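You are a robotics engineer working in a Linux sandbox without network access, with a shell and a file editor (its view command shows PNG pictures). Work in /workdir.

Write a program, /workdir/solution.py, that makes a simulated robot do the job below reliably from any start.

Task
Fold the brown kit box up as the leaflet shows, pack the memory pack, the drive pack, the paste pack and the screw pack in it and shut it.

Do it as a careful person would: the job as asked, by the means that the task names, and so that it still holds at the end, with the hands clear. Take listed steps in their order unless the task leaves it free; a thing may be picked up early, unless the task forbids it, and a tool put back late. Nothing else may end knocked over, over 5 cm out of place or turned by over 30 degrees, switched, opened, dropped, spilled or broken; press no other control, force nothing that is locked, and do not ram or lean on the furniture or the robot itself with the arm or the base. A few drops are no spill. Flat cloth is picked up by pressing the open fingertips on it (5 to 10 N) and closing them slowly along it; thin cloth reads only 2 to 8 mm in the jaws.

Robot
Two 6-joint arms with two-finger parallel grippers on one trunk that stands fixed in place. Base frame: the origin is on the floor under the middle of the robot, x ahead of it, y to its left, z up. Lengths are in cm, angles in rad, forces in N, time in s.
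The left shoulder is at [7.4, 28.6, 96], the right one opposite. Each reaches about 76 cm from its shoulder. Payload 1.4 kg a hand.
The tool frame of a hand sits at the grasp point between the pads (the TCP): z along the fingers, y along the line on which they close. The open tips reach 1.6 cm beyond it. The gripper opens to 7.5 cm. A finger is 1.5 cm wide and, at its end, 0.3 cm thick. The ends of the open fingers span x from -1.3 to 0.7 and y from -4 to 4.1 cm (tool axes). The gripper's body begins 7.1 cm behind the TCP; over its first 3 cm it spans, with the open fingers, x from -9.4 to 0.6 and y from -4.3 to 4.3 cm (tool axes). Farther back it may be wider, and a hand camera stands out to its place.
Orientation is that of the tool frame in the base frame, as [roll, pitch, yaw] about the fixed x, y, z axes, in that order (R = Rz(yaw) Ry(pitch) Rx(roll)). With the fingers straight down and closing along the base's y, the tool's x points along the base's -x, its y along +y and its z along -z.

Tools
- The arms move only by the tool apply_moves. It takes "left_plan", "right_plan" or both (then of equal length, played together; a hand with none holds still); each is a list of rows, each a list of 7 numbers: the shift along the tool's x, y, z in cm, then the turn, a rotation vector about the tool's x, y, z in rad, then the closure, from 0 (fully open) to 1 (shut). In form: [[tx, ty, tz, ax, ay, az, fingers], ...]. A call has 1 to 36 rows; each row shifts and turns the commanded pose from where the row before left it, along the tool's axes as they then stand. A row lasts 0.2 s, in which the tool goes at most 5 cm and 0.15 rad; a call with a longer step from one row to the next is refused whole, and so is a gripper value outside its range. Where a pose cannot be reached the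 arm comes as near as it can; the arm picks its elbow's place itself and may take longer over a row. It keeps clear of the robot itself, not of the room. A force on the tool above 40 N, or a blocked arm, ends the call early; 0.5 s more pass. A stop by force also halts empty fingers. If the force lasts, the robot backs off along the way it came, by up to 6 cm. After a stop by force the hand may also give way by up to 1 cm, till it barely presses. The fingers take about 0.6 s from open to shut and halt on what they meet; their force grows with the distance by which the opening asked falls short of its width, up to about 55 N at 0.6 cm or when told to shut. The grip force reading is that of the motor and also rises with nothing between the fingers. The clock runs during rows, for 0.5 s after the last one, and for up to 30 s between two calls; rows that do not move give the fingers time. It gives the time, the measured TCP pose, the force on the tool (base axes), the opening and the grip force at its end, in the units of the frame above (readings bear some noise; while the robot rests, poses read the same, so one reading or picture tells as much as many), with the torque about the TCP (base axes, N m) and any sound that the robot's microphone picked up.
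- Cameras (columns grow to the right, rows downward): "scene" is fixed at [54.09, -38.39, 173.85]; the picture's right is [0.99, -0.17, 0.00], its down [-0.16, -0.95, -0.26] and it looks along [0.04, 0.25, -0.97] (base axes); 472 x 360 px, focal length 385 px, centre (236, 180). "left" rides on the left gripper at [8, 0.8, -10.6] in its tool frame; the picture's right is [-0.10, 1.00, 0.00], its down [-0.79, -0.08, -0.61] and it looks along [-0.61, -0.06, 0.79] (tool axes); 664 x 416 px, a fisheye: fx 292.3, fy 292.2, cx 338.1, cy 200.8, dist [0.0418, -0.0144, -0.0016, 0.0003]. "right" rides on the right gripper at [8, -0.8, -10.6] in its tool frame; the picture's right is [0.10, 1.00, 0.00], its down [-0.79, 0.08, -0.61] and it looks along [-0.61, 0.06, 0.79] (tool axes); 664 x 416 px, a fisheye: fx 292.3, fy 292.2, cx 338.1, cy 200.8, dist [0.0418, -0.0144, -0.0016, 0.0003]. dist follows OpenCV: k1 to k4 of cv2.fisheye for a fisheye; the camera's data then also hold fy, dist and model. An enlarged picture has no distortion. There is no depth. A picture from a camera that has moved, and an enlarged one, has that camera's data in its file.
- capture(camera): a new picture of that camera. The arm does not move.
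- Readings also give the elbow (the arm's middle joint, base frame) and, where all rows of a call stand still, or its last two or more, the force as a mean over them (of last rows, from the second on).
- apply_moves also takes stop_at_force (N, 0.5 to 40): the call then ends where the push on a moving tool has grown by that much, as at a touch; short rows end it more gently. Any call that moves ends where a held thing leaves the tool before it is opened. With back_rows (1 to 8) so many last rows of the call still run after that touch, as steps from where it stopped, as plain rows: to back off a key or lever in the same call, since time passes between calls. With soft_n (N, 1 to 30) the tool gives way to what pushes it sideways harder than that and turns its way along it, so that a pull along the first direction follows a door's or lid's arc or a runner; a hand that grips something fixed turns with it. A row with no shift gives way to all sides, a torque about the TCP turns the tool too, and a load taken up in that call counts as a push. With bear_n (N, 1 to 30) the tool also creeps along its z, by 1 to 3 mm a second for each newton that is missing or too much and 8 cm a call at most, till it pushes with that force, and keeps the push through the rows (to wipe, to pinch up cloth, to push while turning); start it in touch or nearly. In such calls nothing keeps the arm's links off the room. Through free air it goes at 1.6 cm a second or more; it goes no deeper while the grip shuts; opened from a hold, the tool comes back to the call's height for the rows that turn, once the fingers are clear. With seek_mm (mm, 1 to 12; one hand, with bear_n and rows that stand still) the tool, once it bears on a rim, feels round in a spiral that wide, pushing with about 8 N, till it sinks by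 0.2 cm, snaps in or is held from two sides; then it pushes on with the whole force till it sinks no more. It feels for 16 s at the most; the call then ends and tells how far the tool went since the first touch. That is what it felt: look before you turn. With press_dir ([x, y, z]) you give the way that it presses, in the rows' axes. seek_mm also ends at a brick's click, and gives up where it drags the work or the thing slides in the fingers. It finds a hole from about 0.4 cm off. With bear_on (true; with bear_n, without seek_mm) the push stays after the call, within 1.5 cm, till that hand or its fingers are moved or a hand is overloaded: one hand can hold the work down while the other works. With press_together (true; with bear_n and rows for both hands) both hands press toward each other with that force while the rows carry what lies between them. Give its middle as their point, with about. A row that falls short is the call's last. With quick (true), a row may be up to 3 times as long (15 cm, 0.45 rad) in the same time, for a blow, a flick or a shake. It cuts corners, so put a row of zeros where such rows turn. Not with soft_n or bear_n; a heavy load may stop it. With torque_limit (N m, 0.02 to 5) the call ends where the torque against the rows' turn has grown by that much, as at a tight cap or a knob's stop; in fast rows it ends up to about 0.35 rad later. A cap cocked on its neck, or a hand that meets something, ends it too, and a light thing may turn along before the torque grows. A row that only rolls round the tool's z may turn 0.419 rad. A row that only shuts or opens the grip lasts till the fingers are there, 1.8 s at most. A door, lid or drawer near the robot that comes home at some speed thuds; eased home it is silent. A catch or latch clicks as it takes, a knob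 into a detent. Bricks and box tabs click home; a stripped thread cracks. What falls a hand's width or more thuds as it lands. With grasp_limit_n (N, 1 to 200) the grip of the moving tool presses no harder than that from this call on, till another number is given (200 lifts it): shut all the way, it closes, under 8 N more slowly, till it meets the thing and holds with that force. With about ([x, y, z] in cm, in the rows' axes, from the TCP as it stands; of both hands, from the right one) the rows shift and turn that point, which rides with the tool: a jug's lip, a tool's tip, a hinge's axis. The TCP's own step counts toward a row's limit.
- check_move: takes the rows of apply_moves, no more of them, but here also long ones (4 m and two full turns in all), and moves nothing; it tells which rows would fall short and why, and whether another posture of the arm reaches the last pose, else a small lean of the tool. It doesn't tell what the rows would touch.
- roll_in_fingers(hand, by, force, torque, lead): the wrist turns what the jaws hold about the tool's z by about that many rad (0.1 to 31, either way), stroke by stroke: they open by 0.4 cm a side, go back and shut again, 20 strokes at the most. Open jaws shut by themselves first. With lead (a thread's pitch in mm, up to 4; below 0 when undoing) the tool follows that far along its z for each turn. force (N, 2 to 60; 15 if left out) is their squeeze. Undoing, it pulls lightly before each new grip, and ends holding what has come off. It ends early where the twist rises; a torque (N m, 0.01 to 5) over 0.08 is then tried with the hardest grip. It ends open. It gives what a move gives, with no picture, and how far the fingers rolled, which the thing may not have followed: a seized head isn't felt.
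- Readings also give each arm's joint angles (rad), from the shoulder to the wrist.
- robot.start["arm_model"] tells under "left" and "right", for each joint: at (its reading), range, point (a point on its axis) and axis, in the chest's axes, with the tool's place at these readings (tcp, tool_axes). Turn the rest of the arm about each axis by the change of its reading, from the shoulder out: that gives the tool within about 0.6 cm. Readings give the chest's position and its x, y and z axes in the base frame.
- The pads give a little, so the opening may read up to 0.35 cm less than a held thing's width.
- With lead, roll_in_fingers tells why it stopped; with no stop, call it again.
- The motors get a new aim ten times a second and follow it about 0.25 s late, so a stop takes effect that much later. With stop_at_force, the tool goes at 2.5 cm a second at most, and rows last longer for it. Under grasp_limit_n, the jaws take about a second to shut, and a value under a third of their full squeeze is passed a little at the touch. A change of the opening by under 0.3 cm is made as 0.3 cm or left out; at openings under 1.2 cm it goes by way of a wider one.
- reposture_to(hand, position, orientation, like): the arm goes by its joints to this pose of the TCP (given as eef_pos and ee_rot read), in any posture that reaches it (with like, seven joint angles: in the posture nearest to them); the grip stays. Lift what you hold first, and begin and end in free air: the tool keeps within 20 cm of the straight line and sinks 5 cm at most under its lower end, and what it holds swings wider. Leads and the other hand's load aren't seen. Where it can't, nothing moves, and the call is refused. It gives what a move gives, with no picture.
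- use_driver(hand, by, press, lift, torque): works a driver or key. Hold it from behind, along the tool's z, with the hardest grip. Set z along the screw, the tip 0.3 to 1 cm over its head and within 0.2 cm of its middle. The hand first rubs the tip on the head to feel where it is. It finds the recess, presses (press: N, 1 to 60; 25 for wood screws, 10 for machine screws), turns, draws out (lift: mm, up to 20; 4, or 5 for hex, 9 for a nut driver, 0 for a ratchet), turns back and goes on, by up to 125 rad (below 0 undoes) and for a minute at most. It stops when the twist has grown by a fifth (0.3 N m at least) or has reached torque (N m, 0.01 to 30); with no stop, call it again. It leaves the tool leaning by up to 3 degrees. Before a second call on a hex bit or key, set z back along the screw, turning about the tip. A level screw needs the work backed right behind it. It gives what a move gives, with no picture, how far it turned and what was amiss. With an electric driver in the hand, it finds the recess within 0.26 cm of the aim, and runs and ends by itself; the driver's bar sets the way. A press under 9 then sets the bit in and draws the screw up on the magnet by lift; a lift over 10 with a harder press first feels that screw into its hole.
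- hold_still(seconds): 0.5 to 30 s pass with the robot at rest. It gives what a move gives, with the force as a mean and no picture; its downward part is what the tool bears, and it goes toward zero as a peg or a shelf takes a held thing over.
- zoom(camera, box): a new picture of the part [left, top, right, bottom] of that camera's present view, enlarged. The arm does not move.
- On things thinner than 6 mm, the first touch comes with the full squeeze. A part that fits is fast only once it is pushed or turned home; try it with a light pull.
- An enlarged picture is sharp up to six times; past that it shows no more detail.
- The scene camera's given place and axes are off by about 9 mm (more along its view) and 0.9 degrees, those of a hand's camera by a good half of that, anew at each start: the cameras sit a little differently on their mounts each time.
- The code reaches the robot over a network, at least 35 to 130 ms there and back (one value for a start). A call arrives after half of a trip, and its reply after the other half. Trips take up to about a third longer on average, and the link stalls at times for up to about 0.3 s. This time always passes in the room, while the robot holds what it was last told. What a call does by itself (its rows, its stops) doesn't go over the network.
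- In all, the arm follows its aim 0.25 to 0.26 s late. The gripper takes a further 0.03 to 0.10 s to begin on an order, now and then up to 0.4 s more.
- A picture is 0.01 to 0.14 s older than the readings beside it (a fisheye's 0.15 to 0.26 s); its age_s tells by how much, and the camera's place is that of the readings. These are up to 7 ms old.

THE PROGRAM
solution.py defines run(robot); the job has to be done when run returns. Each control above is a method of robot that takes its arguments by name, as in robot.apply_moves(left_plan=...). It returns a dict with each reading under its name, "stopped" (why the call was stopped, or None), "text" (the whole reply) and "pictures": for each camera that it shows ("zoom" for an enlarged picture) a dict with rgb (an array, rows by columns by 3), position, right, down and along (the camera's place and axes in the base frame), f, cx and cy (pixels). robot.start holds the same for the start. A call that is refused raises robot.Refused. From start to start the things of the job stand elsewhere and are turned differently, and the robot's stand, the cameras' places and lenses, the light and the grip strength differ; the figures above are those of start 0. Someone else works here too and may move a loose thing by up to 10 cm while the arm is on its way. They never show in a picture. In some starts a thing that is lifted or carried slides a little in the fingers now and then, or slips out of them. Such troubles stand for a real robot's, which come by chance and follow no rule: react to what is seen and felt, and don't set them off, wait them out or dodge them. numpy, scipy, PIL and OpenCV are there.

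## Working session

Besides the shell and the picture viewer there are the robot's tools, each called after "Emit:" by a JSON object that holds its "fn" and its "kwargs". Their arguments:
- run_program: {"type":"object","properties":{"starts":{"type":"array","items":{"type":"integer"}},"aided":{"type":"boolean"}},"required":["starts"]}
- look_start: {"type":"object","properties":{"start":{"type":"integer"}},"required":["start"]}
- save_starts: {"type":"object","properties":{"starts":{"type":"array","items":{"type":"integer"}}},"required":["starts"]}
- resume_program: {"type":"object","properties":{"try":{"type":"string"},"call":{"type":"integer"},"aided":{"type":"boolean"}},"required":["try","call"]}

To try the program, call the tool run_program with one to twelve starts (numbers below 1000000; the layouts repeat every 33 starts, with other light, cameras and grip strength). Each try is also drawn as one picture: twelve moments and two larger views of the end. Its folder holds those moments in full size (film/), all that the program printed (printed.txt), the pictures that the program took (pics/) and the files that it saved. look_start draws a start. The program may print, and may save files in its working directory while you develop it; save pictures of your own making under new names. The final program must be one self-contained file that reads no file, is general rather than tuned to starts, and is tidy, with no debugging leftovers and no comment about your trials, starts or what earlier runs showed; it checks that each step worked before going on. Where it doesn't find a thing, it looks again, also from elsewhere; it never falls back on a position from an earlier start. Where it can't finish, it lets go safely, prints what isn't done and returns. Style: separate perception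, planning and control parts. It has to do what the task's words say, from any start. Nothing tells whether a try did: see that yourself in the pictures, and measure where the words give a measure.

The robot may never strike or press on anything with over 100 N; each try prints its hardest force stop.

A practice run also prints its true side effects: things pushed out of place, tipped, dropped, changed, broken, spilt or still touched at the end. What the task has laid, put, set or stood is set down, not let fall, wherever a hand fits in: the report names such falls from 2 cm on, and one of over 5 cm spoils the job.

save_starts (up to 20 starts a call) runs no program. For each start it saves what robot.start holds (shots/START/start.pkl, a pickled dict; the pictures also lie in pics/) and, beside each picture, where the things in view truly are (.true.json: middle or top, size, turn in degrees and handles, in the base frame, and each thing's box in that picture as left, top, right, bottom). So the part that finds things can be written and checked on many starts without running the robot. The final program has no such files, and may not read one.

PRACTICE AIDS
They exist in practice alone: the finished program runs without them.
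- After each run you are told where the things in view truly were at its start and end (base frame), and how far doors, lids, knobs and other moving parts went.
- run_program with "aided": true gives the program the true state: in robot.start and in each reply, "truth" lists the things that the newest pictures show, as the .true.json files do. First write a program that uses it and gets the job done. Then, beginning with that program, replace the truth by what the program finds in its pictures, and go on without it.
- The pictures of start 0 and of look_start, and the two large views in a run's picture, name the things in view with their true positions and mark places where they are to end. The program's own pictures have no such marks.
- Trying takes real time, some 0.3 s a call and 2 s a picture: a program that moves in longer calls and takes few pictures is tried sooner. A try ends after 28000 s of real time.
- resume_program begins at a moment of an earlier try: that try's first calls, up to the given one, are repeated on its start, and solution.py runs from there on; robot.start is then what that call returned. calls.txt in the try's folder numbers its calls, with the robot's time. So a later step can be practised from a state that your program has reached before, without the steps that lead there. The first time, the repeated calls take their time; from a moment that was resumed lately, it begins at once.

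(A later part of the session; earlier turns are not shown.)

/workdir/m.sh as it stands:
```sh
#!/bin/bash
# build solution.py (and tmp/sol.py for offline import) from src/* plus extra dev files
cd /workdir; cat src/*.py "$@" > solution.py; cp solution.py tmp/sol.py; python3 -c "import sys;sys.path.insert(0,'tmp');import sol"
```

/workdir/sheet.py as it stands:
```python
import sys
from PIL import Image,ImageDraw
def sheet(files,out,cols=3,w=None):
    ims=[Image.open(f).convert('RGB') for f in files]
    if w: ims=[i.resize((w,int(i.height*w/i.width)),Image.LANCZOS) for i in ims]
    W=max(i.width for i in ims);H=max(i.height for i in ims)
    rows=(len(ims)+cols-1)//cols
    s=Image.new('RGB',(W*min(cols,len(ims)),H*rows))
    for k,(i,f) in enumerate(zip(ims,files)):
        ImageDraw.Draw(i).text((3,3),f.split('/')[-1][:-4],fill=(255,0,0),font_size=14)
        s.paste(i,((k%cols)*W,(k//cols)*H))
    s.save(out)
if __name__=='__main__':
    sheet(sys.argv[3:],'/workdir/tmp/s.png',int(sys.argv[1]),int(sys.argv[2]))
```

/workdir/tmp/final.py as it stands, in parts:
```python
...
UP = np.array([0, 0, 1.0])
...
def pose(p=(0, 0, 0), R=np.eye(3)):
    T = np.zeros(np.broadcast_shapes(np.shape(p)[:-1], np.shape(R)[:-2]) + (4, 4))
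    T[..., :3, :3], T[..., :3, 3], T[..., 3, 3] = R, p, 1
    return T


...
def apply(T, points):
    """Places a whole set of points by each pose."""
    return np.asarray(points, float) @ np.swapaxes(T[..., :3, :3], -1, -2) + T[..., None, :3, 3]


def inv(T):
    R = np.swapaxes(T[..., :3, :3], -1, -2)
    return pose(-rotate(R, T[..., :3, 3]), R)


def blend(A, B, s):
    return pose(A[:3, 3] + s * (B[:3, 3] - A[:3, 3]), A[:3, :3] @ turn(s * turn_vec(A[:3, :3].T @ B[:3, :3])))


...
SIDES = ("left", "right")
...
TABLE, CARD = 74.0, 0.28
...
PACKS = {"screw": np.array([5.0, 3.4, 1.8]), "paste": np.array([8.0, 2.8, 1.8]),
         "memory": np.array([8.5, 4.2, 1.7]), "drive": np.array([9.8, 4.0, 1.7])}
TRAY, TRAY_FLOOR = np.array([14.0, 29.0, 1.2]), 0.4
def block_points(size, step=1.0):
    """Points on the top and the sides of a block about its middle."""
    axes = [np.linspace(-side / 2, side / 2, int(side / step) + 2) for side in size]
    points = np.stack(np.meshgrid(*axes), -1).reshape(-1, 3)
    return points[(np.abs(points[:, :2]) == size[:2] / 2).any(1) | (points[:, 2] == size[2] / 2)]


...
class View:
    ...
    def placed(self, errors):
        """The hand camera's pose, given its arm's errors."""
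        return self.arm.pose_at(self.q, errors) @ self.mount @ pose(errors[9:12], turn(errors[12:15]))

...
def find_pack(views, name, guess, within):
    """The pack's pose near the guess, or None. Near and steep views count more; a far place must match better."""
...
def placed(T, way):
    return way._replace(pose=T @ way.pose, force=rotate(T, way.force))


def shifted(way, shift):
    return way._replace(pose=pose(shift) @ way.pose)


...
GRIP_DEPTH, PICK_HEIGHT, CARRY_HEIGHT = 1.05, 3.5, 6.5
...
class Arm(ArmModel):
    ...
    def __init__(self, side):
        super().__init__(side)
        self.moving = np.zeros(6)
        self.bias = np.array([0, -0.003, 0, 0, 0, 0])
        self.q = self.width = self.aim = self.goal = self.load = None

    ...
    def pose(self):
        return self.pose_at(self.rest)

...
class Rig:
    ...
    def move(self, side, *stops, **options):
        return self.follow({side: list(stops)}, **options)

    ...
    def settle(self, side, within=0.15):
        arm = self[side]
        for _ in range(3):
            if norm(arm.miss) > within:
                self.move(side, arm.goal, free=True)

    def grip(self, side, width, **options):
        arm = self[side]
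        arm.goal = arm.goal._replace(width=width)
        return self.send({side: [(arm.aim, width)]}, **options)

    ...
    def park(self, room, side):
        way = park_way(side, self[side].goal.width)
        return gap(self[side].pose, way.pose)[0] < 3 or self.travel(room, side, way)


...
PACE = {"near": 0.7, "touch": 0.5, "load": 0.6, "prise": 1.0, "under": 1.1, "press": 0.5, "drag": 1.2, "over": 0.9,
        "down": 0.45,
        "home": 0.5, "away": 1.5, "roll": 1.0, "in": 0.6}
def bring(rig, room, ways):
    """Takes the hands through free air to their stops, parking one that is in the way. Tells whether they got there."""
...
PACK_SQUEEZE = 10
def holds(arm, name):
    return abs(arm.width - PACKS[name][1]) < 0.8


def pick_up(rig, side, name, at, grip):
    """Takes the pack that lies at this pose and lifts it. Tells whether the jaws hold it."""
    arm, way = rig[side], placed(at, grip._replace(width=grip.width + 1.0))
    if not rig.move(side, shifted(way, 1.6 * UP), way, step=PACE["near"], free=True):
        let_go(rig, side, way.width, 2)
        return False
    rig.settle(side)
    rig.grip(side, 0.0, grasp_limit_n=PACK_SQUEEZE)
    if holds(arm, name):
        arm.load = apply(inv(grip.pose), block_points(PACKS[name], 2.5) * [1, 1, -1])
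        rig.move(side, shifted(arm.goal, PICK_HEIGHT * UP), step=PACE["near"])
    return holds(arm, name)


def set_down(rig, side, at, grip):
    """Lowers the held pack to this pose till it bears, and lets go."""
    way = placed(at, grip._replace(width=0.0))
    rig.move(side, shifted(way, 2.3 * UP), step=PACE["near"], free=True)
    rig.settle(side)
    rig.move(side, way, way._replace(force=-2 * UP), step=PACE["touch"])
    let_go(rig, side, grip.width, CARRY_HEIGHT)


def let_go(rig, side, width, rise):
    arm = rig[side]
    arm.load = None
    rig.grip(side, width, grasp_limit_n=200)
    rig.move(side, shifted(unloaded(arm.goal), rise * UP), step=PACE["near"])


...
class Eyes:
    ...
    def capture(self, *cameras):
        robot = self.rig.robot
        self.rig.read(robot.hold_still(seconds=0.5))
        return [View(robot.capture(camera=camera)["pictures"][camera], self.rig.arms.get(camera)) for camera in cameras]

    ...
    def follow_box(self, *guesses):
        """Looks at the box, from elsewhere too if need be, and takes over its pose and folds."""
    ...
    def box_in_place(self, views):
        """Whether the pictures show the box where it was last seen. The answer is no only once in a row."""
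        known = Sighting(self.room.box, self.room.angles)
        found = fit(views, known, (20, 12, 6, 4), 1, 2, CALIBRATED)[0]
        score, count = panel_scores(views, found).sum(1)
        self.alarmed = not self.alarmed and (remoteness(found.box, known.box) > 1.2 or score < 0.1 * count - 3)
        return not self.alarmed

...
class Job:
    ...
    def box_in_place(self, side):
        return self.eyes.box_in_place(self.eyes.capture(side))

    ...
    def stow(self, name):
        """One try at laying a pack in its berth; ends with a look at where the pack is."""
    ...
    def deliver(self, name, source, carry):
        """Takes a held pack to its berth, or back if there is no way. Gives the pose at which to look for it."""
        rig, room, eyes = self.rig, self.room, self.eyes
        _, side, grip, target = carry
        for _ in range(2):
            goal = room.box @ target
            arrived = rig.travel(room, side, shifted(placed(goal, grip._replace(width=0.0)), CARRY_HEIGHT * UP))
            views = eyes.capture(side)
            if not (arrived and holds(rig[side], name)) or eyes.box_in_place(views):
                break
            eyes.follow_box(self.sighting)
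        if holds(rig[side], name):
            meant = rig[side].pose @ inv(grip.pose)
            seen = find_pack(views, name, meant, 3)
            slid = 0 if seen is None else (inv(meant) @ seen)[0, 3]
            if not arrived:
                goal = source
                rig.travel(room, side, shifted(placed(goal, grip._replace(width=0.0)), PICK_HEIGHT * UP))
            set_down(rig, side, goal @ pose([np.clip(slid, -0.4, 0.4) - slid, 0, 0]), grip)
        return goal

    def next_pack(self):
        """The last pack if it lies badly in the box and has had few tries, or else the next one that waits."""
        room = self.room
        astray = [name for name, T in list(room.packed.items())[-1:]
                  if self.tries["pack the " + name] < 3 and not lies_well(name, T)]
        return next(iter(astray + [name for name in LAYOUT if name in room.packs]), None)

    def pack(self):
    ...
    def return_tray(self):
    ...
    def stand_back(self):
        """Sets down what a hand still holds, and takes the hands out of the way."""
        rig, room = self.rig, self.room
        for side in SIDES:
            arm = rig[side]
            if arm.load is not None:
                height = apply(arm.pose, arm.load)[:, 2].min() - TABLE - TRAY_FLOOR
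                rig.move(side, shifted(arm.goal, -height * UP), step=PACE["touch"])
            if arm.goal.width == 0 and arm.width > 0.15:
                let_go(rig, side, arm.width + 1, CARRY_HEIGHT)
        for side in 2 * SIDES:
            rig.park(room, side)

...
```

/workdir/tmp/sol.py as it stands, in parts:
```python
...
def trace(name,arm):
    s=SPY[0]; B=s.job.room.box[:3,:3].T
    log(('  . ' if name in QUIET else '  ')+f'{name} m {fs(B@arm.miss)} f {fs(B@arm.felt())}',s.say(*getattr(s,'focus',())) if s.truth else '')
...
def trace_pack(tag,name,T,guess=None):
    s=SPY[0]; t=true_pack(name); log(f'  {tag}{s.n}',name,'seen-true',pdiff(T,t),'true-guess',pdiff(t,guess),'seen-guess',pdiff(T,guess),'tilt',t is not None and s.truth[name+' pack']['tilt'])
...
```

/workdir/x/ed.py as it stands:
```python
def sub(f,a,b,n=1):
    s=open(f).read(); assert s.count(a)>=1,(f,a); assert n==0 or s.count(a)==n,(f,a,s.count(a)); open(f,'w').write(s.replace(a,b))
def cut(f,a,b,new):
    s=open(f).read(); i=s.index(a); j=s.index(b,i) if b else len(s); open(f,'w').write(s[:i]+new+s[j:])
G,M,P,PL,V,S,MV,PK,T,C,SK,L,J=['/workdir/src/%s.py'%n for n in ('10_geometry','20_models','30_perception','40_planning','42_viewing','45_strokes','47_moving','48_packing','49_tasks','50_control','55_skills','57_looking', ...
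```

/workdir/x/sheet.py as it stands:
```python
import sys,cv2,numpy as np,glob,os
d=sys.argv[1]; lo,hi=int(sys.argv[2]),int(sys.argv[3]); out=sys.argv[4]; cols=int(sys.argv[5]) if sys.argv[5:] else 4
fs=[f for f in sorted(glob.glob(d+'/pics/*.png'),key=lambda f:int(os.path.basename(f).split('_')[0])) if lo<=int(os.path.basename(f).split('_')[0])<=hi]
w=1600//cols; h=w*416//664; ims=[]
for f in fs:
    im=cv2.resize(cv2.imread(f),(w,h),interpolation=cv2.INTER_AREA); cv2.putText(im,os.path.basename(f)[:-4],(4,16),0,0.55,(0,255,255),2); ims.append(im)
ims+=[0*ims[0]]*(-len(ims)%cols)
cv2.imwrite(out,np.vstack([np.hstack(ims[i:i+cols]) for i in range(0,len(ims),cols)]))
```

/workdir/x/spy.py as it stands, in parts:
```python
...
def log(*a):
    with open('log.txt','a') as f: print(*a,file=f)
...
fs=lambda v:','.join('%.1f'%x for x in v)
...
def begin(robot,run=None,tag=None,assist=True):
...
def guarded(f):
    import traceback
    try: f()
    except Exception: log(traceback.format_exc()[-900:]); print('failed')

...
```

```bash
cd /workdir; cat > tmp/e3.py <<'EOF'
import sys; sys.path.insert(0,'x')
from ed import *
sub(C,"self.q = self.width = self.aim = self.goal = self.load = None","self.q = self.width = self.aim = self.goal = self.load = self.origin = None")
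sub(SK,"        arm.load = apply(inv(grip.pose), block_points(PACKS[name], 2.5) * [1, 1, -1])\n",
"        arm.load, arm.origin = apply(inv(grip.pose), block_points(PACKS[name], 2.5) * [1, 1, -1]), arm.goal\n")
cut(SK,"def set_down(","def let_go(",'''def set_down(rig, side, way, width):
    """Lowers the held pack from above this stop till it bears, and opens the jaws to this width."""
    rig.move(side, shifted(way, 2.3 * UP), step=PACE["near"], free=True)
    rig.settle(side)
    rig.move(side, way, way._replace(force=-2 * UP), step=PACE["touch"])
    trace("set %.2f" % rig[side].width, rig[side])
    let_go(rig, side, width, CARRY_HEIGHT)


def put_back(rig, room, side):
    """Lays the held pack where it was taken from or, if no way leads there, right under the hand."""
    arm = rig[side]
    way = arm.origin
    if not bring(rig, room, {side: shifted(way, PICK_HEIGHT * UP)}):
        way = shifted(arm.goal, (TABLE + TRAY_FLOOR - apply(arm.pose, arm.load)[:, 2].min()) * UP)
    set_down(rig, side, way, arm.width + 0.7)


''')
cut(J,"        _, side, grip, target = carry\n","    def next_pack(",'''        _, side, grip, target = carry
        shut = grip._replace(width=0.0)
        while True:
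            goal = room.box @ target
            arrived = bring(rig, room, {side: shifted(placed(goal, shut), CARRY_HEIGHT * UP)})
            views = eyes.capture(side)
            if eyes.box_in_place(views):
                break
            rig.park(room, side)
            eyes.follow_box(self.sighting)
        if holds(rig[side], name):
            if not arrived:
                put_back(rig, room, side)
                return source
            meant = rig[side].pose @ inv(grip.pose)
            seen = find_pack(views, name, meant, 3)
            trace_pack("held", name, seen, meant)
            slid = 0 if seen is None else (inv(meant) @ seen)[0, 3]
            set_down(rig, side, placed(goal @ pose([np.clip(slid, -0.4, 0.4) - slid, 0, 0]), shut), grip.width)
        return goal

''')
sub(J,'''                height = apply(arm.pose, arm.load)[:, 2].min() - TABLE - TRAY_FLOOR
                rig.move(side, shifted(arm.goal, -height * UP), step=PACE["touch"])
''','''                put_back(rig, room, side)
''')
EOF
python3 tmp/e3.py; grep -n "rig.travel\|rig.park\|bring(" src/*.py | cut -c1-190; python3 x/sheet.py runs/081_start78 600 665 tmp/s78.png; sed -n 560,605p runs/081_start78/calls.txt | tr '\n' ';'
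```

```text
src/55_skills.py:10:def bring(rig, room, ways):
src/55_skills.py:15:            rig.park(room, side)
src/55_skills.py:16:        if all(rig.travel(room, side, ways[side]) for side in order):
src/55_skills.py:41:        rig.park(room, helper)
src/55_skills.py:43:        rig.park(room, side)
src/55_skills.py:45:    if not (bring(rig, room, ways) and in_place(next(iter(ways)))):
src/55_skills.py:50:    through = gap(arm.goal.pose, first.pose)[0] < 0.1 or rig.travel(room, side, first)
src/55_skills.py:78:                        through &= rig.travel(room, helper, plan.hold[0])
src/55_skills.py:93:            rig.park(room, side)
src/55_skills.py:94:    if not (bring(rig, room, {side: parts["near"][0] for side, parts in hands.items()})
src/55_skills.py:143:    if not bring(rig, room, {side: shifted(way, PICK_HEIGHT * UP)}):
src/57_looking.py:34:        bring(self.rig, self.room, {side: way for side, way in ways.items() if self.rig[side].load is None})
src/57_looking.py:42:                rig.park(room, side)
src/57_looking.py:91:            rig.park(room, OTHER[side])
src/57_looking.py:93:                if rig.travel(room, side, way):
src/57_looking.py:104:            rig.park(room, side)
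src/60_job.py:130:        rig.park(room, OTHER[side])
src/60_job.py:132:        if not bring(rig, room, {side: hovering(room, name, grip)}):
src/60_job.py:157:            arrived = bring(rig, room, {side: shifted(placed(goal, shut), CARRY_HEIGHT * UP)})
src/60_job.py:161:            rig.park(room, side)
src/60_job.py:216:            rig.park(room, side)
560 1033.5 s apply_moves;561 1034.7 s apply_moves;562 1039.3 s apply_moves;563 1042.2 s apply_moves;564 1043.2 s hold_still;565 1043.3 s capture;566 1043.4 s capture;567 1047.6 s apply_moves;568 1049.9 s apply_moves;569 1051.0 s hold_still;570 1051.0 s capture;571 1051.9 s apply_moves;572 1054.5 s apply_moves;573 1056.3 s apply_moves;574 1058.5 s apply_moves;575 1059.2 s apply_moves;576 1060.0 s apply_moves;577 1061.4 s apply_moves;578 1062.2 s apply_moves;579 1063.2 s apply_moves;580 1064.1 s apply_moves;581 1065.1 s apply_moves;582 1066.3 s apply_moves;583 1067.2 s apply_moves;584 1070.4 s apply_moves;585 1071.2 s reposture_to;586 1072.0 s reposture_to;587 1073.6 s apply_moves;588 1075.2 s apply_moves;589 1076.0 s reposture_to;590 1076.8 s reposture_to;591 1083.2 s apply_moves;592 1085.2 s apply_moves;593 1087.0 s apply_moves;594 1091.1 s apply_moves;595 1092.7 s apply_moves;596 1093.8 s hold_still;597 1093.8 s capture;598 1093.9 s capture;599 1098.8 s apply_moves;600 1102.2 s apply_moves;601 1103.3 s hold_still;602 1103.4 s capture;603 1105.2 s apply_moves;604 1106.2 s apply_moves;605 1109.4 s apply_moves;
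```

View /workdir/tmp/s78.png

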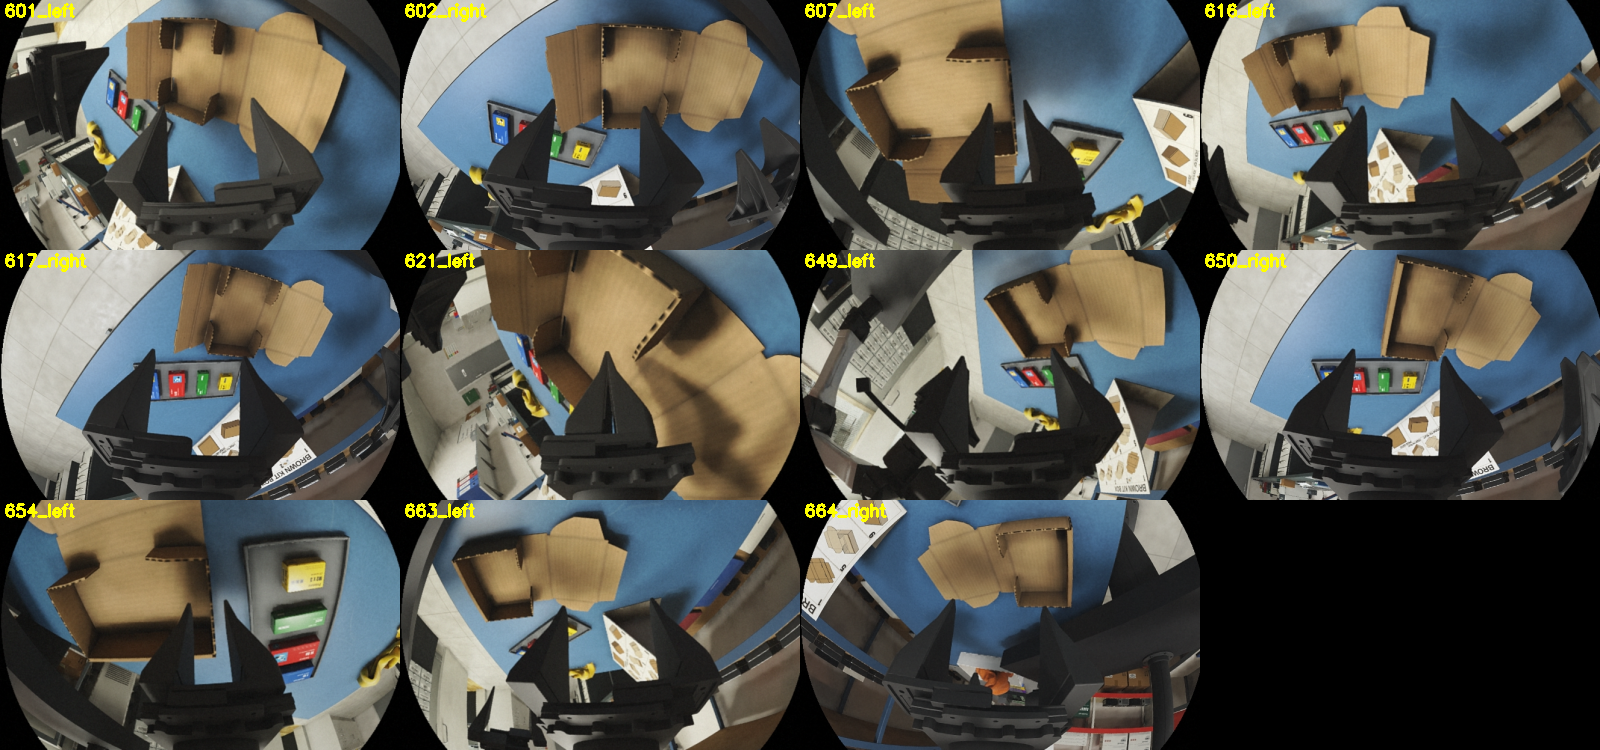

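```bash
cd /workdir; grep -n "state\|CARRY\|TRAY\|TASK" runs/080_start72/log.txt | tail -24 | cut -c1-150; cat > x/t6.py <<'EOF'
def run(robot):
    global bring
    spy,job=begin(robot,'080_start72',TAG,assist=False)
    real_bring,real_check,done=bring,job.eyes.box_in_place,set()
    def loaded(): return next((s for s in SIDES if job.rig[s].load is not None),None)
    def once(k): return k not in done and not done.add(k)
    def check(views):
        ok=real_check(views)
        if loaded() and now[0]=='memory' and once('alarm'): log('INJECT alarm'); job.eyes.alarmed=True; return False
        return ok
    def bring(rig,room,ways):
        s=loaded()
        if s in ways and now[0]=='drive' and once('route'): log('INJECT no route'); return False
        if s in ways and now[0] in DROPS and once(now[0]):
            a=rig[s]; mid=a.goal._replace(pose=blend(a.goal.pose,ways[s].pose,DROPS[now[0]])); real_bring(rig,room,{s:mid})
            log('INJECT drop',fs(a.pose[:3,3])); rig.grip(s,a.width+1); rig.grip(s,0.0,grasp_limit_n=PACK_SQUEEZE)
        return real_bring(rig,room,ways)
    now=[None]; stow=job.stow
    def stow2(name): now[0]=name; stow(name)
    job.stow,job.eyes.box_in_place=stow2,check
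    def f():
        job.pack(); job.shut(); job.return_tray(); job.stand_back(); log('END')
    guarded(f)
TAG=908
DROPS={'paste':0.15,'screw':0.55}
EOF
./m.sh x/spy.py x/t6.py; sed -n '/^def guarded/,$p' x/spy.py
```

```text
381:# state 737 call 737
382:TASK fold wingR to 176 right cost 1.6 z -0.5,0.3,-0.8s hold -3.5,13.5,-8.3 t=1316 real=1274
397:# state 769 call 769
398:TASK fold wingR to 176 right cost 1.7 z -0.6,-0.4,-0.7s hold -3.5,13.5,-8.0 t=1372 real=1342
413:# state 800 call 800
414:TASK fold flap to 113 NO PLAN
415:TRAY 42.0,-11.0,-18.8 -> 48.0,-17.0,-18.8 {'r': ([-7.0, 0.0], '-0.0,0.0,-1.0')}
420:# state 822 call 822
425:TASK fold flap to 113 left cost 2.7 z -0.0,-0.6,-0.8s hold -3.5,16.0,-15.8 t=1503 real=1479
441:# state 870 call 870
446:TASK crease the back wall left cost 1.5 z -0.0,0.4,-0.9o None t=1591 real=1567
458:# state 908 call 908
459:CARRY memory right 0.7 ('0.0,0.0,-0.2', '0.0,0.1,-1.0') t=1644 real=1629
466:# state 928 call 928
467:CARRY drive right 1.0 ('0.1,0.0,-0.2', '0.1,0.1,-1.0') t=1676 real=1663
474:# state 945 call 945
475:CARRY paste right 0.5 ('0.0,0.0,-0.1', '0.0,0.0,-1.0') t=1704 real=1696
482:# state 960 call 960
483:CARRY screw right 1.0 ('0.0,0.0,-0.1', '0.0,0.0,-1.0') t=1731 real=1729
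494:TRAY 47.8,-16.9,-18.8 -> 42.0,-11.0,-18.8 {'r': ([-7.0, -0.0], '-0.0,0.0,-1.0')}
498:# state 1012 call 1012
503:TASK shut the lid left cost 2.5 z 0.2,0.0,-1.0o hold 8.3,-5.9,-12.0 t=1840 real=1842
528:# state 1061 call 1061
529:TASK press the lid level left cost 0.0 z 0.0,0.0,-1.0s None t=1898 real=1925
def guarded(f):
    import traceback
    try: f()
    except Exception: log(traceback.format_exc()[-900:]); print('failed')

def trace_trouble():
    import traceback; log('TROUBLE',traceback.format_exc()[-700:])

if True:
    def felt(self):
        """The force that the hand exerts, from how far the joints trail their aims."""
        trail = inverse(self.side, self.aim)[0] - self.q - self.bias - self.moving * FRICTION
        spread = np.array([0.002, 0.004, 0.004, 0.004, 0.003, 0.003])
        model = levers(self.side, self.q, self.goal.at) / (STIFFNESS * spread)[:, None]
        return np.linalg.lstsq(model, trail / spread, rcond=None)[0]

Arm.felt=felt
```

Emit:
{"fn": "resume_program", "kwargs": {"try": "080_start72", "call": 908, "aided": true}}

```text
start 72: the program ran to its end; ended at 1698 s after 34 calls; force stops 0; side effects: kit tray was pushed out of place; picture: runs/082_start72/film.png
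truly, at the start (base frame, cm): brown kit box middle [51.1, 23.6, 74.1], turned -104.0 degrees; memory pack middle [43.8, -7.6, 75.2], turned -19.0 degrees; brown kit box inside top [51.3, 23.5, 74.3], turned -104.0 degrees; drive pack middle [46.1, -1.0, 75.2], turned -19.0 degrees; paste pack middle [41.6, -14.2, 75.3], turned -19.0 degrees; screw pack middle [39.4, -20.6, 75.3], turned -19.0 degrees; brown kit box right front ear middle [39.8, 14.5, 74.1], turned to -0.0 degrees (shut 90.0, open 0.0); brown kit box inner wall middle [37.5, 27.0, 74.1], turned to -0.0 degrees (shut 90.0, open 0.0); brown kit box wall top middle [40.1, 26.3, 74.1], turned to -0.0 degrees (shut 90.0, open 0.0); goods tray middle [42.7, -10.9, 74.6], turned -19.0 degrees; brown kit box front wall middle [42.8, 25.6, 74.1], turned to -0.0 degrees (shut 90.0, open 0.0); brown kit box right side middle [48.3, 12.4, 74.1], turned to 0.0 degrees (shut 90.0, open 0.0); brown kit box right back ear middle [56.6, 10.3, 74.1], turned to 0.0 degrees (shut 90.0, open 0.0); brown kit box left front ear middle [45.4, 36.9, 74.1], turned to -0.0 degrees (shut 90.0, open 0.0); brown kit box back wall middle [59.4, 21.5, 74.1], turned to -0.0 degrees (shut 90.0, open 0.0); brown kit box left side middle [53.9, 34.8, 74.1], turned to 0.0 degrees (shut 90.0, open 0.0)
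truly, at the end (base frame, cm): brown kit box middle [38.3, 8.3, 74.1], turned -43.0 degrees; memory pack middle [39.8, 9.2, 75.1], turned -43.0 degrees; brown kit box inside top [38.4, 8.4, 74.3], turned -43.0 degrees; drive pack middle [51.7, -6.8, 75.2], turned -19.0 degrees; paste pack middle [47.2, -20.0, 75.3], turned -19.0 degrees; screw pack middle [45.0, -26.3, 75.3], turned -19.0 degrees; brown kit box wall top middle [34.3, 3.9, 79.0], turned to 80.9 degrees (shut 90.0, open 0.0); brown kit box back wall middle [43.9, 14.3, 75.4], turned to 30.3 degrees (shut 90.0, open 0.0); brown kit box right back ear middle [47.0, 8.2, 76.5], turned to 89.0 degrees (shut 90.0, open 0.0); brown kit box left back ear middle [37.6, 17.0, 76.5], turned to 87.0 degrees (shut 90.0, open 0.0); brown kit box inner wall middle [34.6, 4.2, 76.7], turned to 98.2 degrees (shut 90.0, open 0.0); brown kit box front wall middle [34.1, 3.7, 76.6], turned to 89.5 degrees (shut 90.0, open 0.0); brown kit box left side middle [31.6, 14.4, 76.6], turned to 90.8 degrees (shut 90.0, open 0.0); brown kit box right side middle [45.0, 2.1, 76.6], turned to 90.1 degrees (shut 90.0, open 0.0); brown kit box lid middle [47.7, 18.6, 80.9], turned to 19.2 degrees (shut 90.0, open 0.0); brown kit box left front ear middle [29.8, 8.1, 76.5], turned to 89.6 degrees (shut 90.0, open 0.0)
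truly, parts that move: brown kit box right front ear turns from 90 (shut) to 0 (open) degrees: -0 at the start, -31.5 to 154 on the way, 89.6 at the end; brown kit box inner wall turns from 90 (shut) to 0 (open) degrees: -0 at the start, -0 to 108.6 on the way, 98.2 at the end; brown kit box wall top turns from 90 (shut) to 0 (open) degrees: -0 at the start, -0.1 to 97.6 on the way, 80.9 at the end; brown kit box front wall turns from 90 (shut) to 0 (open) degrees: -0 at the start, -0 to 90.7 on the way, 89.5 at the end; brown kit box right side turns from 90 (shut) to 0 (open) degrees: 0 at the start, 0 to 147.5 on the way, 90.1 at the end; brown kit box right back ear turns from 90 (shut) to 0 (open) degrees: 0 at the start, -31.5 to 153 on the way, 89 at the end; brown kit box left front ear turns from 90 (shut) to 0 (open) degrees: -0 at the start, -22.6 to 152.7 on the way, 89.6 at the end; brown kit box back wall turns from 90 (shut) to 0 (open) degrees: -0 at the start, -2 to 65 on the way, 30.3 at the end
failed
```

```bash
cd /workdir; cut -c1-200 runs/082_start72/log.txt
```

```text
 tray914 47.7,-17.2,-18.8 ([48.5, -16.8, 74.6], -19.0) s -0.7,-0.6,0.0,-1.0 | p -0.7,-0.7,0.0,0.0 | m -0.6,-0.7,0.0,0.0 | d -0.7,-0.5,0.0,0.0
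# state 914 call 914
CARRY memory right 0.7 ('0.0,0.0,-0.2', '0.0,0.1,-1.0') t=1647 real=12
  near918 memory seen-true -0.9,-0.5,0.0,0.0 true-guess 0.6,0.7,-0.0,0.0 seen-guess -0.4,0.1,0.0,0.0 tilt 0
  picked 4.13 m 0.1,-0.2,-0.4 f 0.1,0.1,0.3 [38.3,8.3,-43] front=90 top=81 inner=98 back=30 lid=19 flap=67 sideL=91 earL=90 heelL=87 wingL=98 sideR=90 earR=90 heelR=89 wingR=97
  . check924 35/96 d -0.2,0.1,-0.3
INJECT alarm
 look929 0.45 d -0.5,-0.8,0.2 [38.3,8.3,-43] front=90 top=81 inner=98 back=30 lid=19 flap=67 sideL=91 earL=90 heelL=87 wingL=98 sideR=90 earR=90 heelR=89 wingR=97 | ERR heelL-4
  . check933 44/91 d -0.1,0.3,0.1
  held933 memory seen-true -0.3,-0.5,-0.1,0.4 true-guess 0.7,0.5,0.1,-0.4 seen-guess 0.3,0.0,0.0,0.0 tilt 2
  set 4.10 m 0.1,-0.1,-0.1 f -0.1,0.0,-2.0 [38.3,8.3,-43] front=90 top=81 inner=98 back=30 lid=19 flap=67 sideL=91 earL=90 heelL=87 wingL=98 sideR=90 earR=90 heelR=89 wingR=97
  laid942 memory seen-true -0.6,-0.5,0.0,-0.8 true-guess 1.0,-0.0,-0.0,-0.2 seen-guess 0.4,-0.5,0.0,-1.0 tilt 0
~^^
  File "solution.py", line 2839, in pack
    self.stow(name)
    ~~~~~~~~~^^^^^^
  File "solution.py", line 3042, in stow2
    def stow2(name): now[0]=name; stow(name)
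                                  ~~~~^^^^^^
  File "solution.py", line 3003, in stow2
    save_state(); stow(name)
    ~~~~~~~~~~^^
  File "solution.py", line 2975, in save_state
    pickle.dump((s.n,{k:dict(a.__dict__,goal=tuple(a.goal)) for k,a in j.rig.arms.items()},s.truth,s.gauge,j.room.__dict__,scene,j.tries,(j.rig.heard,j.tray_home,dict(j.tried))),open(f'state_{tag}.pkl
    ~~~~~~~~~~~^^^^^^^^^^^^^^^^^^^^^^^^^^^^^^^^^^^^^^^^^^^^^^^^^^^^^^^^^^^^^^^^^^^^^^^^^^^^^^^^^^^^^^^^^^^^^^^^^^^^^^^^^^^^^^^^^^^^^^^^^^^^^^^^^^^^^^^^^^^^^^^^^^^^^^^^^^^^^^^^^^^^^^^^^^^^^^^^^^^^^^^^^
_pickle.PicklingError: Can't pickle <class '<run_path>.Way'>: import of module '<run_path>' failed
```

```bash
cd /workdir; sed -i 's/dict(a.__dict__,goal=tuple(a.goal))/dict(a.__dict__,goal=tuple(a.goal),origin=None)/' x/spy.py; ./m.sh x/spy.py x/t6.py
```

```text
(no output)
```

Emit:
{"fn": "resume_program", "kwargs": {"try": "080_start72", "call": 908, "aided": true}}

```text
start 72: the program ran to its end; ended at 2173 s after 305 calls; force stops 0; side effects: none; picture: runs/083_start72/film.png
truly, at the start (base frame, cm): brown kit box middle [51.1, 23.6, 74.1], turned -104.0 degrees; memory pack middle [43.8, -7.6, 75.2], turned -19.0 degrees; brown kit box inside top [51.3, 23.5, 74.3], turned -104.0 degrees; drive pack middle [46.1, -1.0, 75.2], turned -19.0 degrees; paste pack middle [41.6, -14.2, 75.3], turned -19.0 degrees; screw pack middle [39.4, -20.6, 75.3], turned -19.0 degrees; brown kit box right front ear middle [39.8, 14.5, 74.1], turned to -0.0 degrees (shut 90.0, open 0.0); brown kit box inner wall middle [37.5, 27.0, 74.1], turned to -0.0 degrees (shut 90.0, open 0.0); brown kit box wall top middle [40.1, 26.3, 74.1], turned to -0.0 degrees (shut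 90.0, open 0.0); goods tray middle [42.7, -10.9, 74.6], turned -19.0 degrees; brown kit box front wall middle [42.8, 25.6, 74.1], turned to -0.0 degrees (shut 90.0, open 0.0); brown kit box right side middle [48.3, 12.4, 74.1], turned to 0.0 degrees (shut 90.0, open 0.0); brown kit box right back ear middle [56.6, 10.3, 74.1], turned to 0.0 degrees (shut 90.0, open 0.0); brown kit box left front ear middle [45.4, 36.9, 74.1], turned to -0.0 degrees (shut 90.0, open 0.0); brown kit box back wall middle [59.4, 21.5, 74.1], turned to -0.0 degrees (shut 90.0, open 0.0); brown kit box left side middle [53.9, 34.8, 74.1], turned to 0.0 degrees (shut 90.0, open 0.0)
truly, at the end (base frame, cm): brown kit box middle [38.6, 17.9, 74.1], turned -41.0 degrees; memory pack middle [40.1, 18.9, 75.1], turned -42.0 degrees; brown kit box inside top [38.7, 18.1, 74.3], turned -41.0 degrees; drive pack middle [40.2, 19.7, 76.8], turned -41.0 degrees; paste pack middle [37.1, 15.8, 75.2], turned 138.0 degrees; screw pack middle [37.3, 16.2, 77.0], turned 138.0 degrees; brown kit box left lid wing middle [32.5, 23.8, 77.2], turned to 97.8 degrees (shut 90.0, open 0.0); brown kit box left back ear middle [37.6, 26.6, 76.5], turned to 89.4 degrees (shut 90.0, open 0.0); brown kit box left side middle [31.7, 24.0, 76.6], turned to 90.0 degrees (shut 90.0, open 0.0); brown kit box lid middle [39.1, 18.5, 78.9], turned to 92.7 degrees (shut 90.0, open 0.0); brown kit box back wall middle [42.7, 22.6, 76.6], turned to 87.4 degrees (shut 90.0, open 0.0); brown kit box left front ear middle [30.1, 17.7, 76.6], turned to 89.6 degrees (shut 90.0, open 0.0); brown kit box wall top middle [34.7, 13.5, 79.0], turned to 81.8 degrees (shut 90.0, open 0.0); brown kit box lid flap middle [35.3, 14.2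, 77.0], turned to 86.9 degrees (shut 90.0, open 0.0); brown kit box inner wall middle [35.0, 13.8, 76.7], turned to 97.3 degrees (shut 90.0, open 0.0); brown kit box front wall middle [34.5, 13.3, 76.6], turned to 89.5 degrees (shut 90.0, open 0.0)
truly, parts that move: brown kit box right front ear turns from 90 (shut) to 0 (open) degrees: -0 at the start, -0 to 89.6 on the way, 89.6 at the end; brown kit box inner wall turns from 90 (shut) to 0 (open) degrees: -0 at the start, -0 to 98.2 on the way, 97.3 at the end; brown kit box wall top turns from 90 (shut) to 0 (open) degrees: -0 at the start, -0 to 81.8 on the way, 81.8 at the end; brown kit box front wall turns from 90 (shut) to 0 (open) degrees: -0 at the start, -0 to 89.7 on the way, 89.5 at the end; brown kit box right side turns from 90 (shut) to 0 (open) degrees: 0 at the start, 0 to 90.1 on the way, 90.1 at the end; brown kit box right back ear turns from 90 (shut) to 0 (open) degrees: 0 at the start, 0 to 90 on the way, 89.4 at the end; brown kit box left front ear turns from 90 (shut) to 0 (open) degrees: -0 at the start, -0 to 89.6 on the way, 89.6 at the end; brown kit box back wall turns from 90 (shut) to 0 (open) degrees: -0 at the start, -0 to 87.4 on the way, 87.4 at the end
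```

```bash
cd /workdir; sed -E 's/ front=.*wingR=[0-9]+//' runs/083_start72/log.txt | cut -c1-170 | grep -v "^  \. [a-bd-z~]"
```

```text
 tray914 47.7,-17.2,-18.8 ([48.5, -16.8, 74.6], -19.0) s -0.7,-0.6,0.0,0.0 | p -0.7,-0.7,0.0,0.0 | m -0.6,-0.7,0.0,0.0 | d -0.7,-0.4,0.0,0.0
# state 914 call 914
CARRY memory right 0.7 ('0.0,0.0,-0.2', '0.0,0.1,-1.0') t=1647 real=10
  near918 memory seen-true -0.9,-0.5,0.0,0.0 true-guess 0.6,0.7,-0.0,0.0 seen-guess -0.4,0.2,0.0,0.0 tilt 0
  picked 4.13 m -0.1,-0.1,-0.4 f 0.3,0.1,1.0 [38.3,8.3,-43]
  . check924 35/97 d -0.2,0.1,-0.3
INJECT alarm
 look929 0.44 d -0.5,-0.8,0.2 [38.3,8.3,-43] | ERR heelL-4
  . check933 42/90 d -0.1,0.3,0.1
  held933 memory seen-true -0.2,-0.5,-0.2,0.3 true-guess 0.6,0.4,0.2,-0.3 seen-guess 0.4,-0.1,-0.0,-0.0 tilt 1
  set 4.13 m 0.2,-0.2,-0.3 f -0.2,0.1,-1.4 [38.3,8.3,-43]
  laid942 memory seen-true -0.7,-0.5,0.0,-0.8 true-guess 0.9,-0.1,-0.0,-0.2 seen-guess 0.2,-0.5,0.0,-1.0 tilt 0
# state 942 call 942
CARRY drive right 0.9 ('0.1,0.0,-0.2', '0.1,0.1,-1.0') t=1698 real=85
  near945 drive seen-true -1.0,-0.4,0.0,0.0 true-guess 0.7,0.4,-0.0,0.0 seen-guess -0.3,-0.0,0.0,0.0 tilt 0
  picked 3.94 m -0.1,-0.2,-0.4 f 0.0,0.2,0.8 [38.3,8.3,-43]
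INJECT no route
  . check950 23/46 d 0.0,-0.2,0.6
  set 3.94 m -0.0,-0.2,-0.3 f -0.0,-0.1,-1.1 [38.3,8.3,-43]
  laid960 drive seen-true -0.9,-0.5,0.0,0.0 true-guess 1.0,0.3,-0.0,0.0 seen-guess 0.1,-0.2,0.0,0.0 tilt 0
# state 960 call 960
CARRY drive left 1.5 ('-1.1,0.0,-0.2', '0.4,0.0,-0.9') t=1724 real=121
  near964 drive seen-true -0.6,-0.5,0.0,0.0 true-guess 0.9,0.5,-0.0,0.0 seen-guess 0.3,-0.0,0.0,0.0 tilt 0
  picked 3.92 m -0.3,0.1,-0.5 f -0.8,-0.1,1.4 [38.3,8.3,-43]
  . check971 52/135 d 0.1,0.1,0.1
  held971 drive seen-true -1.2,-0.7,-0.2,-0.6 true-guess 0.4,0.5,0.2,0.6 seen-guess -0.8,-0.2,0.0,0.0 tilt 1
  set 3.92 m -0.3,-0.1,-0.2 f -0.3,-0.1,-0.9 [38.3,8.3,-43]
  laid979 drive seen-true -0.4,-0.7,0.0,0.2 true-guess 0.4,0.5,-0.0,-0.2 seen-guess 0.0,-0.2,0.0,0.0 tilt 0
# state 979 call 979
CARRY paste right 0.9 ('0.0,0.0,-0.1', '0.0,0.0,-1.0') t=1757 real=164
  near983 paste seen-true -0.9,-0.6,0.0,0.0 true-guess 0.7,0.7,-0.0,0.0 seen-guess -0.2,0.1,0.0,0.0 tilt 0
  picked 2.67 m -0.2,-0.2,-0.1 f 0.1,-0.1,0.7 [38.3,8.3,-43]
INJECT drop 44.3,-16.4,80.6
  . check992 49/100 d 0.0,0.2,0.3
  laid1009 paste seen-true -0.5,-1.1,-0.4,8.2 true-guess -22.4,9.7,0.5,48.8 seen-guess -22.8,10.8,0.1,57.0 tilt 6
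# state 1009 call 1009
CARRY paste right 0.9 ('0.0,0.0,-0.1', '0.0,-0.0,-1.0') t=1814 real=231
  near1013 paste seen-true -1.0,-0.1,-0.4,-1.8 true-guess -0.7,-1.0,0.4,-8.2 seen-guess 0.3,-1.1,0.0,-10.0 tilt 6
  picked 2.70 m -0.1,-0.1,-0.0 f 0.1,0.0,0.1 [38.3,8.3,-43]
  . check1022 43/89 d -0.0,0.2,0.2
  held1022 paste seen-true 0.3,0.5,-0.3,-0.6 true-guess 0.4,0.4,0.2,-0.4 seen-guess 0.0,-0.2,0.0,-1.0 tilt 7
  set 2.70 m 0.0,0.1,0.1 f 0.0,-0.2,-2.2 [38.3,8.3,-43]
  laid1029 paste seen-true -1.1,0.5,-0.0,0.2 true-guess 0.7,0.4,0.0,-0.2 seen-guess 1.8,-0.2,0.0,0.0 tilt 0
# state 1029 call 1029
CARRY screw right 0.8 ('0.0,0.0,-0.1', '0.0,0.0,-1.0') t=1853 real=282
  near1032 screw seen-true -0.9,-0.6,0.0,0.0 true-guess 0.7,0.6,-0.0,0.0 seen-guess -0.2,0.0,0.0,0.0 tilt 0
  picked 3.29 m -0.1,-0.1,-0.1 f 0.1,0.1,0.4 [38.2,8.2,-43]
INJECT drop 39.4,-8.3,82.5
  . check1041 53/108 d 0.0,0.1,0.4
  laid1052 screw seen-true 0.1,1.3,0.0,1.2 true-guess -12.8,7.6,-2.1,-71.2 seen-guess -11.5,7.8,-2.1,-70.0 tilt 0
# state 1052 call 1052
CARRY screw left 0.9 ('-0.1,0.0,-0.2', '-0.1,-0.1,-1.0') t=1903 real=339
  near1056 screw seen-true -0.4,0.6,0.0,0.2 true-guess -0.2,-1.3,0.0,-1.2 seen-guess -0.6,-0.7,0.0,-1.0 tilt 0
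  picked 3.38 m -0.3,0.1,-0.5 f -0.0,-0.1,1.4 [38.2,8.2,-43]
  !! 1930.7 1062 stopped in row 5 (left hand): the held thing left the tool; ']
  . check1067 50/113 d -0.0,-0.0,0.3
  laid1083 screw seen-true -0.9,1.1,0.0,0.2 true-guess -12.7,7.4,-2.1,-74.2 seen-guess -11.9,8.5,-2.1,-74.0 tilt 0
# state 1083 call 1083
CARRY screw left 1.5 ('-0.1,0.0,-0.2', '-0.1,-0.1,-1.0') t=1955 real=399
  near1087 screw seen-true - true-guess -3.9,6.1,0.0,-1.2 seen-guess - tilt 0
 tray1099 47.7,-17.2,-18.8 ([48.5, -16.8, 74.6], -19.0) s -0.3,0.7,0.0,-0.8
# state 1099 call 1099
CARRY screw left 1.2 ('0.0,0.0,-0.1', '0.0,-0.0,-1.0') t=1984 real=427
  near1103 screw seen-true -0.6,0.6,0.0,0.2 true-guess 0.3,-0.7,0.0,0.8 seen-guess -0.3,-0.1,0.0,1.0 tilt 0
  picked 3.29 m -0.1,-0.0,-0.3 f 0.0,-0.0,0.9 [38.2,8.2,-43]
  . check1109 48/93 d 0.0,-0.0,0.4
  held1109 screw seen-true 0.4,0.7,-0.3,-0.6 true-guess -0.6,-0.6,0.3,-0.4 seen-guess -0.2,0.1,-0.0,-1.0 tilt 1
  set 3.29 m -0.0,-0.0,-0.2 f 0.0,0.0,-1.1 [38.2,8.2,-43]
  laid1115 screw seen-true 0.4,0.7,-0.0,0.2 true-guess -0.5,-0.5,0.0,-0.2 seen-guess -0.1,0.2,0.0,0.0 tilt 0
move 46.0,16.0,-42.0 via 46.0,16.0,-42.0 pinch {'l': [-9.0, -0.0]}
  . check1118 41/104 d 0.2,0.2,0.5
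  JUMP 1121 apply_moves ['left_plan'] [37.9, 8.4, 74.1] -43.0 -> [46.1, 16.0, 74.2] -43.0
 look1128 0.45 d -0.4,-0.5,0.1 [46.1,16.0,-43] | ERR 
TRAY 47.7,-17.2,-18.8 -> 42.0,-11.0,-18.8 {'r': ([-7.0, -0.0], '-0.0,0.0,-1.0')}
 tray1145 41.8,-10.7,-18.8 ([42.5, -10.6, 74.6], -19.0) 
# state 1145 call 1145
move 38.0,18.0,-42.0 via 38.0,18.0,-42.0 pinch {'l': [-9.0, 0.0]}
  . check1149 45/139 d 0.1,-0.4,0.4
  JUMP 1152 apply_moves ['left_plan'] [46.1, 16.0, 74.1] -43.0 -> [38.8, 18.2, 74.2] -42.0
 look1159 0.45 d -0.3,-0.6,-0.2 [38.8,18.2,-42] | ERR 
TASK shut the lid left cost 2.5 z 0.2,0.0,-1.0o hold 8.3,-5.8,-12.0 t=2092 real=523
  . check1163 41/118 d -0.0,-0.0,-0.3
 look1193 0.51 d -0.5,-0.6,-0.4 [38.6,17.9,-41] | ERR wingL-8 wingR-7
# state 1193 call 1193
TASK press the lid level left cost 0.0 z 0.0,-0.0,-1.0s None t=2138 real=583
  . check1197 63/111 d 0.0,-0.1,-0.0
 look1211 0.50 d -0.5,-0.6,-0.4 [38.6,17.9,-41] | ERR flap+5 wingL-8 wingR-7
END
```

```bash
cd /workdir && cat fin.sh && ./fin.sh && python3 x/lint.py; wc solution.py; awk 'length>120' solution.py | wc -l; grep -n "trace\|open(\|pickle\|truth" solution.py | head
```

```text
#!/bin/bash
# build the clean solution.py
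cd /workdir; (cat src/*.py | grep -v '^ *trace[a-z_]*(' ; cat src/70_run.final) > solution.py; cp solution.py tmp/final.py; python3 -m py_compile solution.py && python3 -m pyflakes solution.py 2>/dev/null; grep -c trace solution.py; wc solution.py
0
  2870  17275 139280 solution.py
unused local panel_scores {'total'}
undefined set()
long Counter()
['# Rows of x, y, z and the finger (-1, 0 or 1) that the point rides on; for the balls also a radius.', "# The robot's own guard keeps the arms farther apart than their true sizes ask.", "# Past this angle a side's ears meet the front and back walls, and each degree more takes this moment.", '# The blank slides this far down the fingers that scoop it, and may slide off a ramp that leans less than this', '# A push on a corner of the walls slants inward, or the box would turn about that corner.', "# Where each pack's underside goes, in the order of packing: two stacks, well clear of wings and flap."]
['geometry', 'models: the arm', 'models: the hand', 'models: the box', 'models: the packs', 'perception: pictures', 'perception: the box', "perception: the arms' errors", 'perception: the packs and the table', 'planning: room for the arms', 'planning: where to look from', 'planning: strokes on the box', 'planning: which hand does what', 'planning: moving the box', 'planning: the packs', 'planning: what comes next', 'control: the arms', 'control: carrying out strokes', 'control: looking', 'the job']
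['                print(f"Stopped: {trouble}. Not done: {\', \'.join(list(stages)[number:])}.")', '            print("The box is folded, packed and shut.")']
  2870  17275 139280 solution.py
0
```

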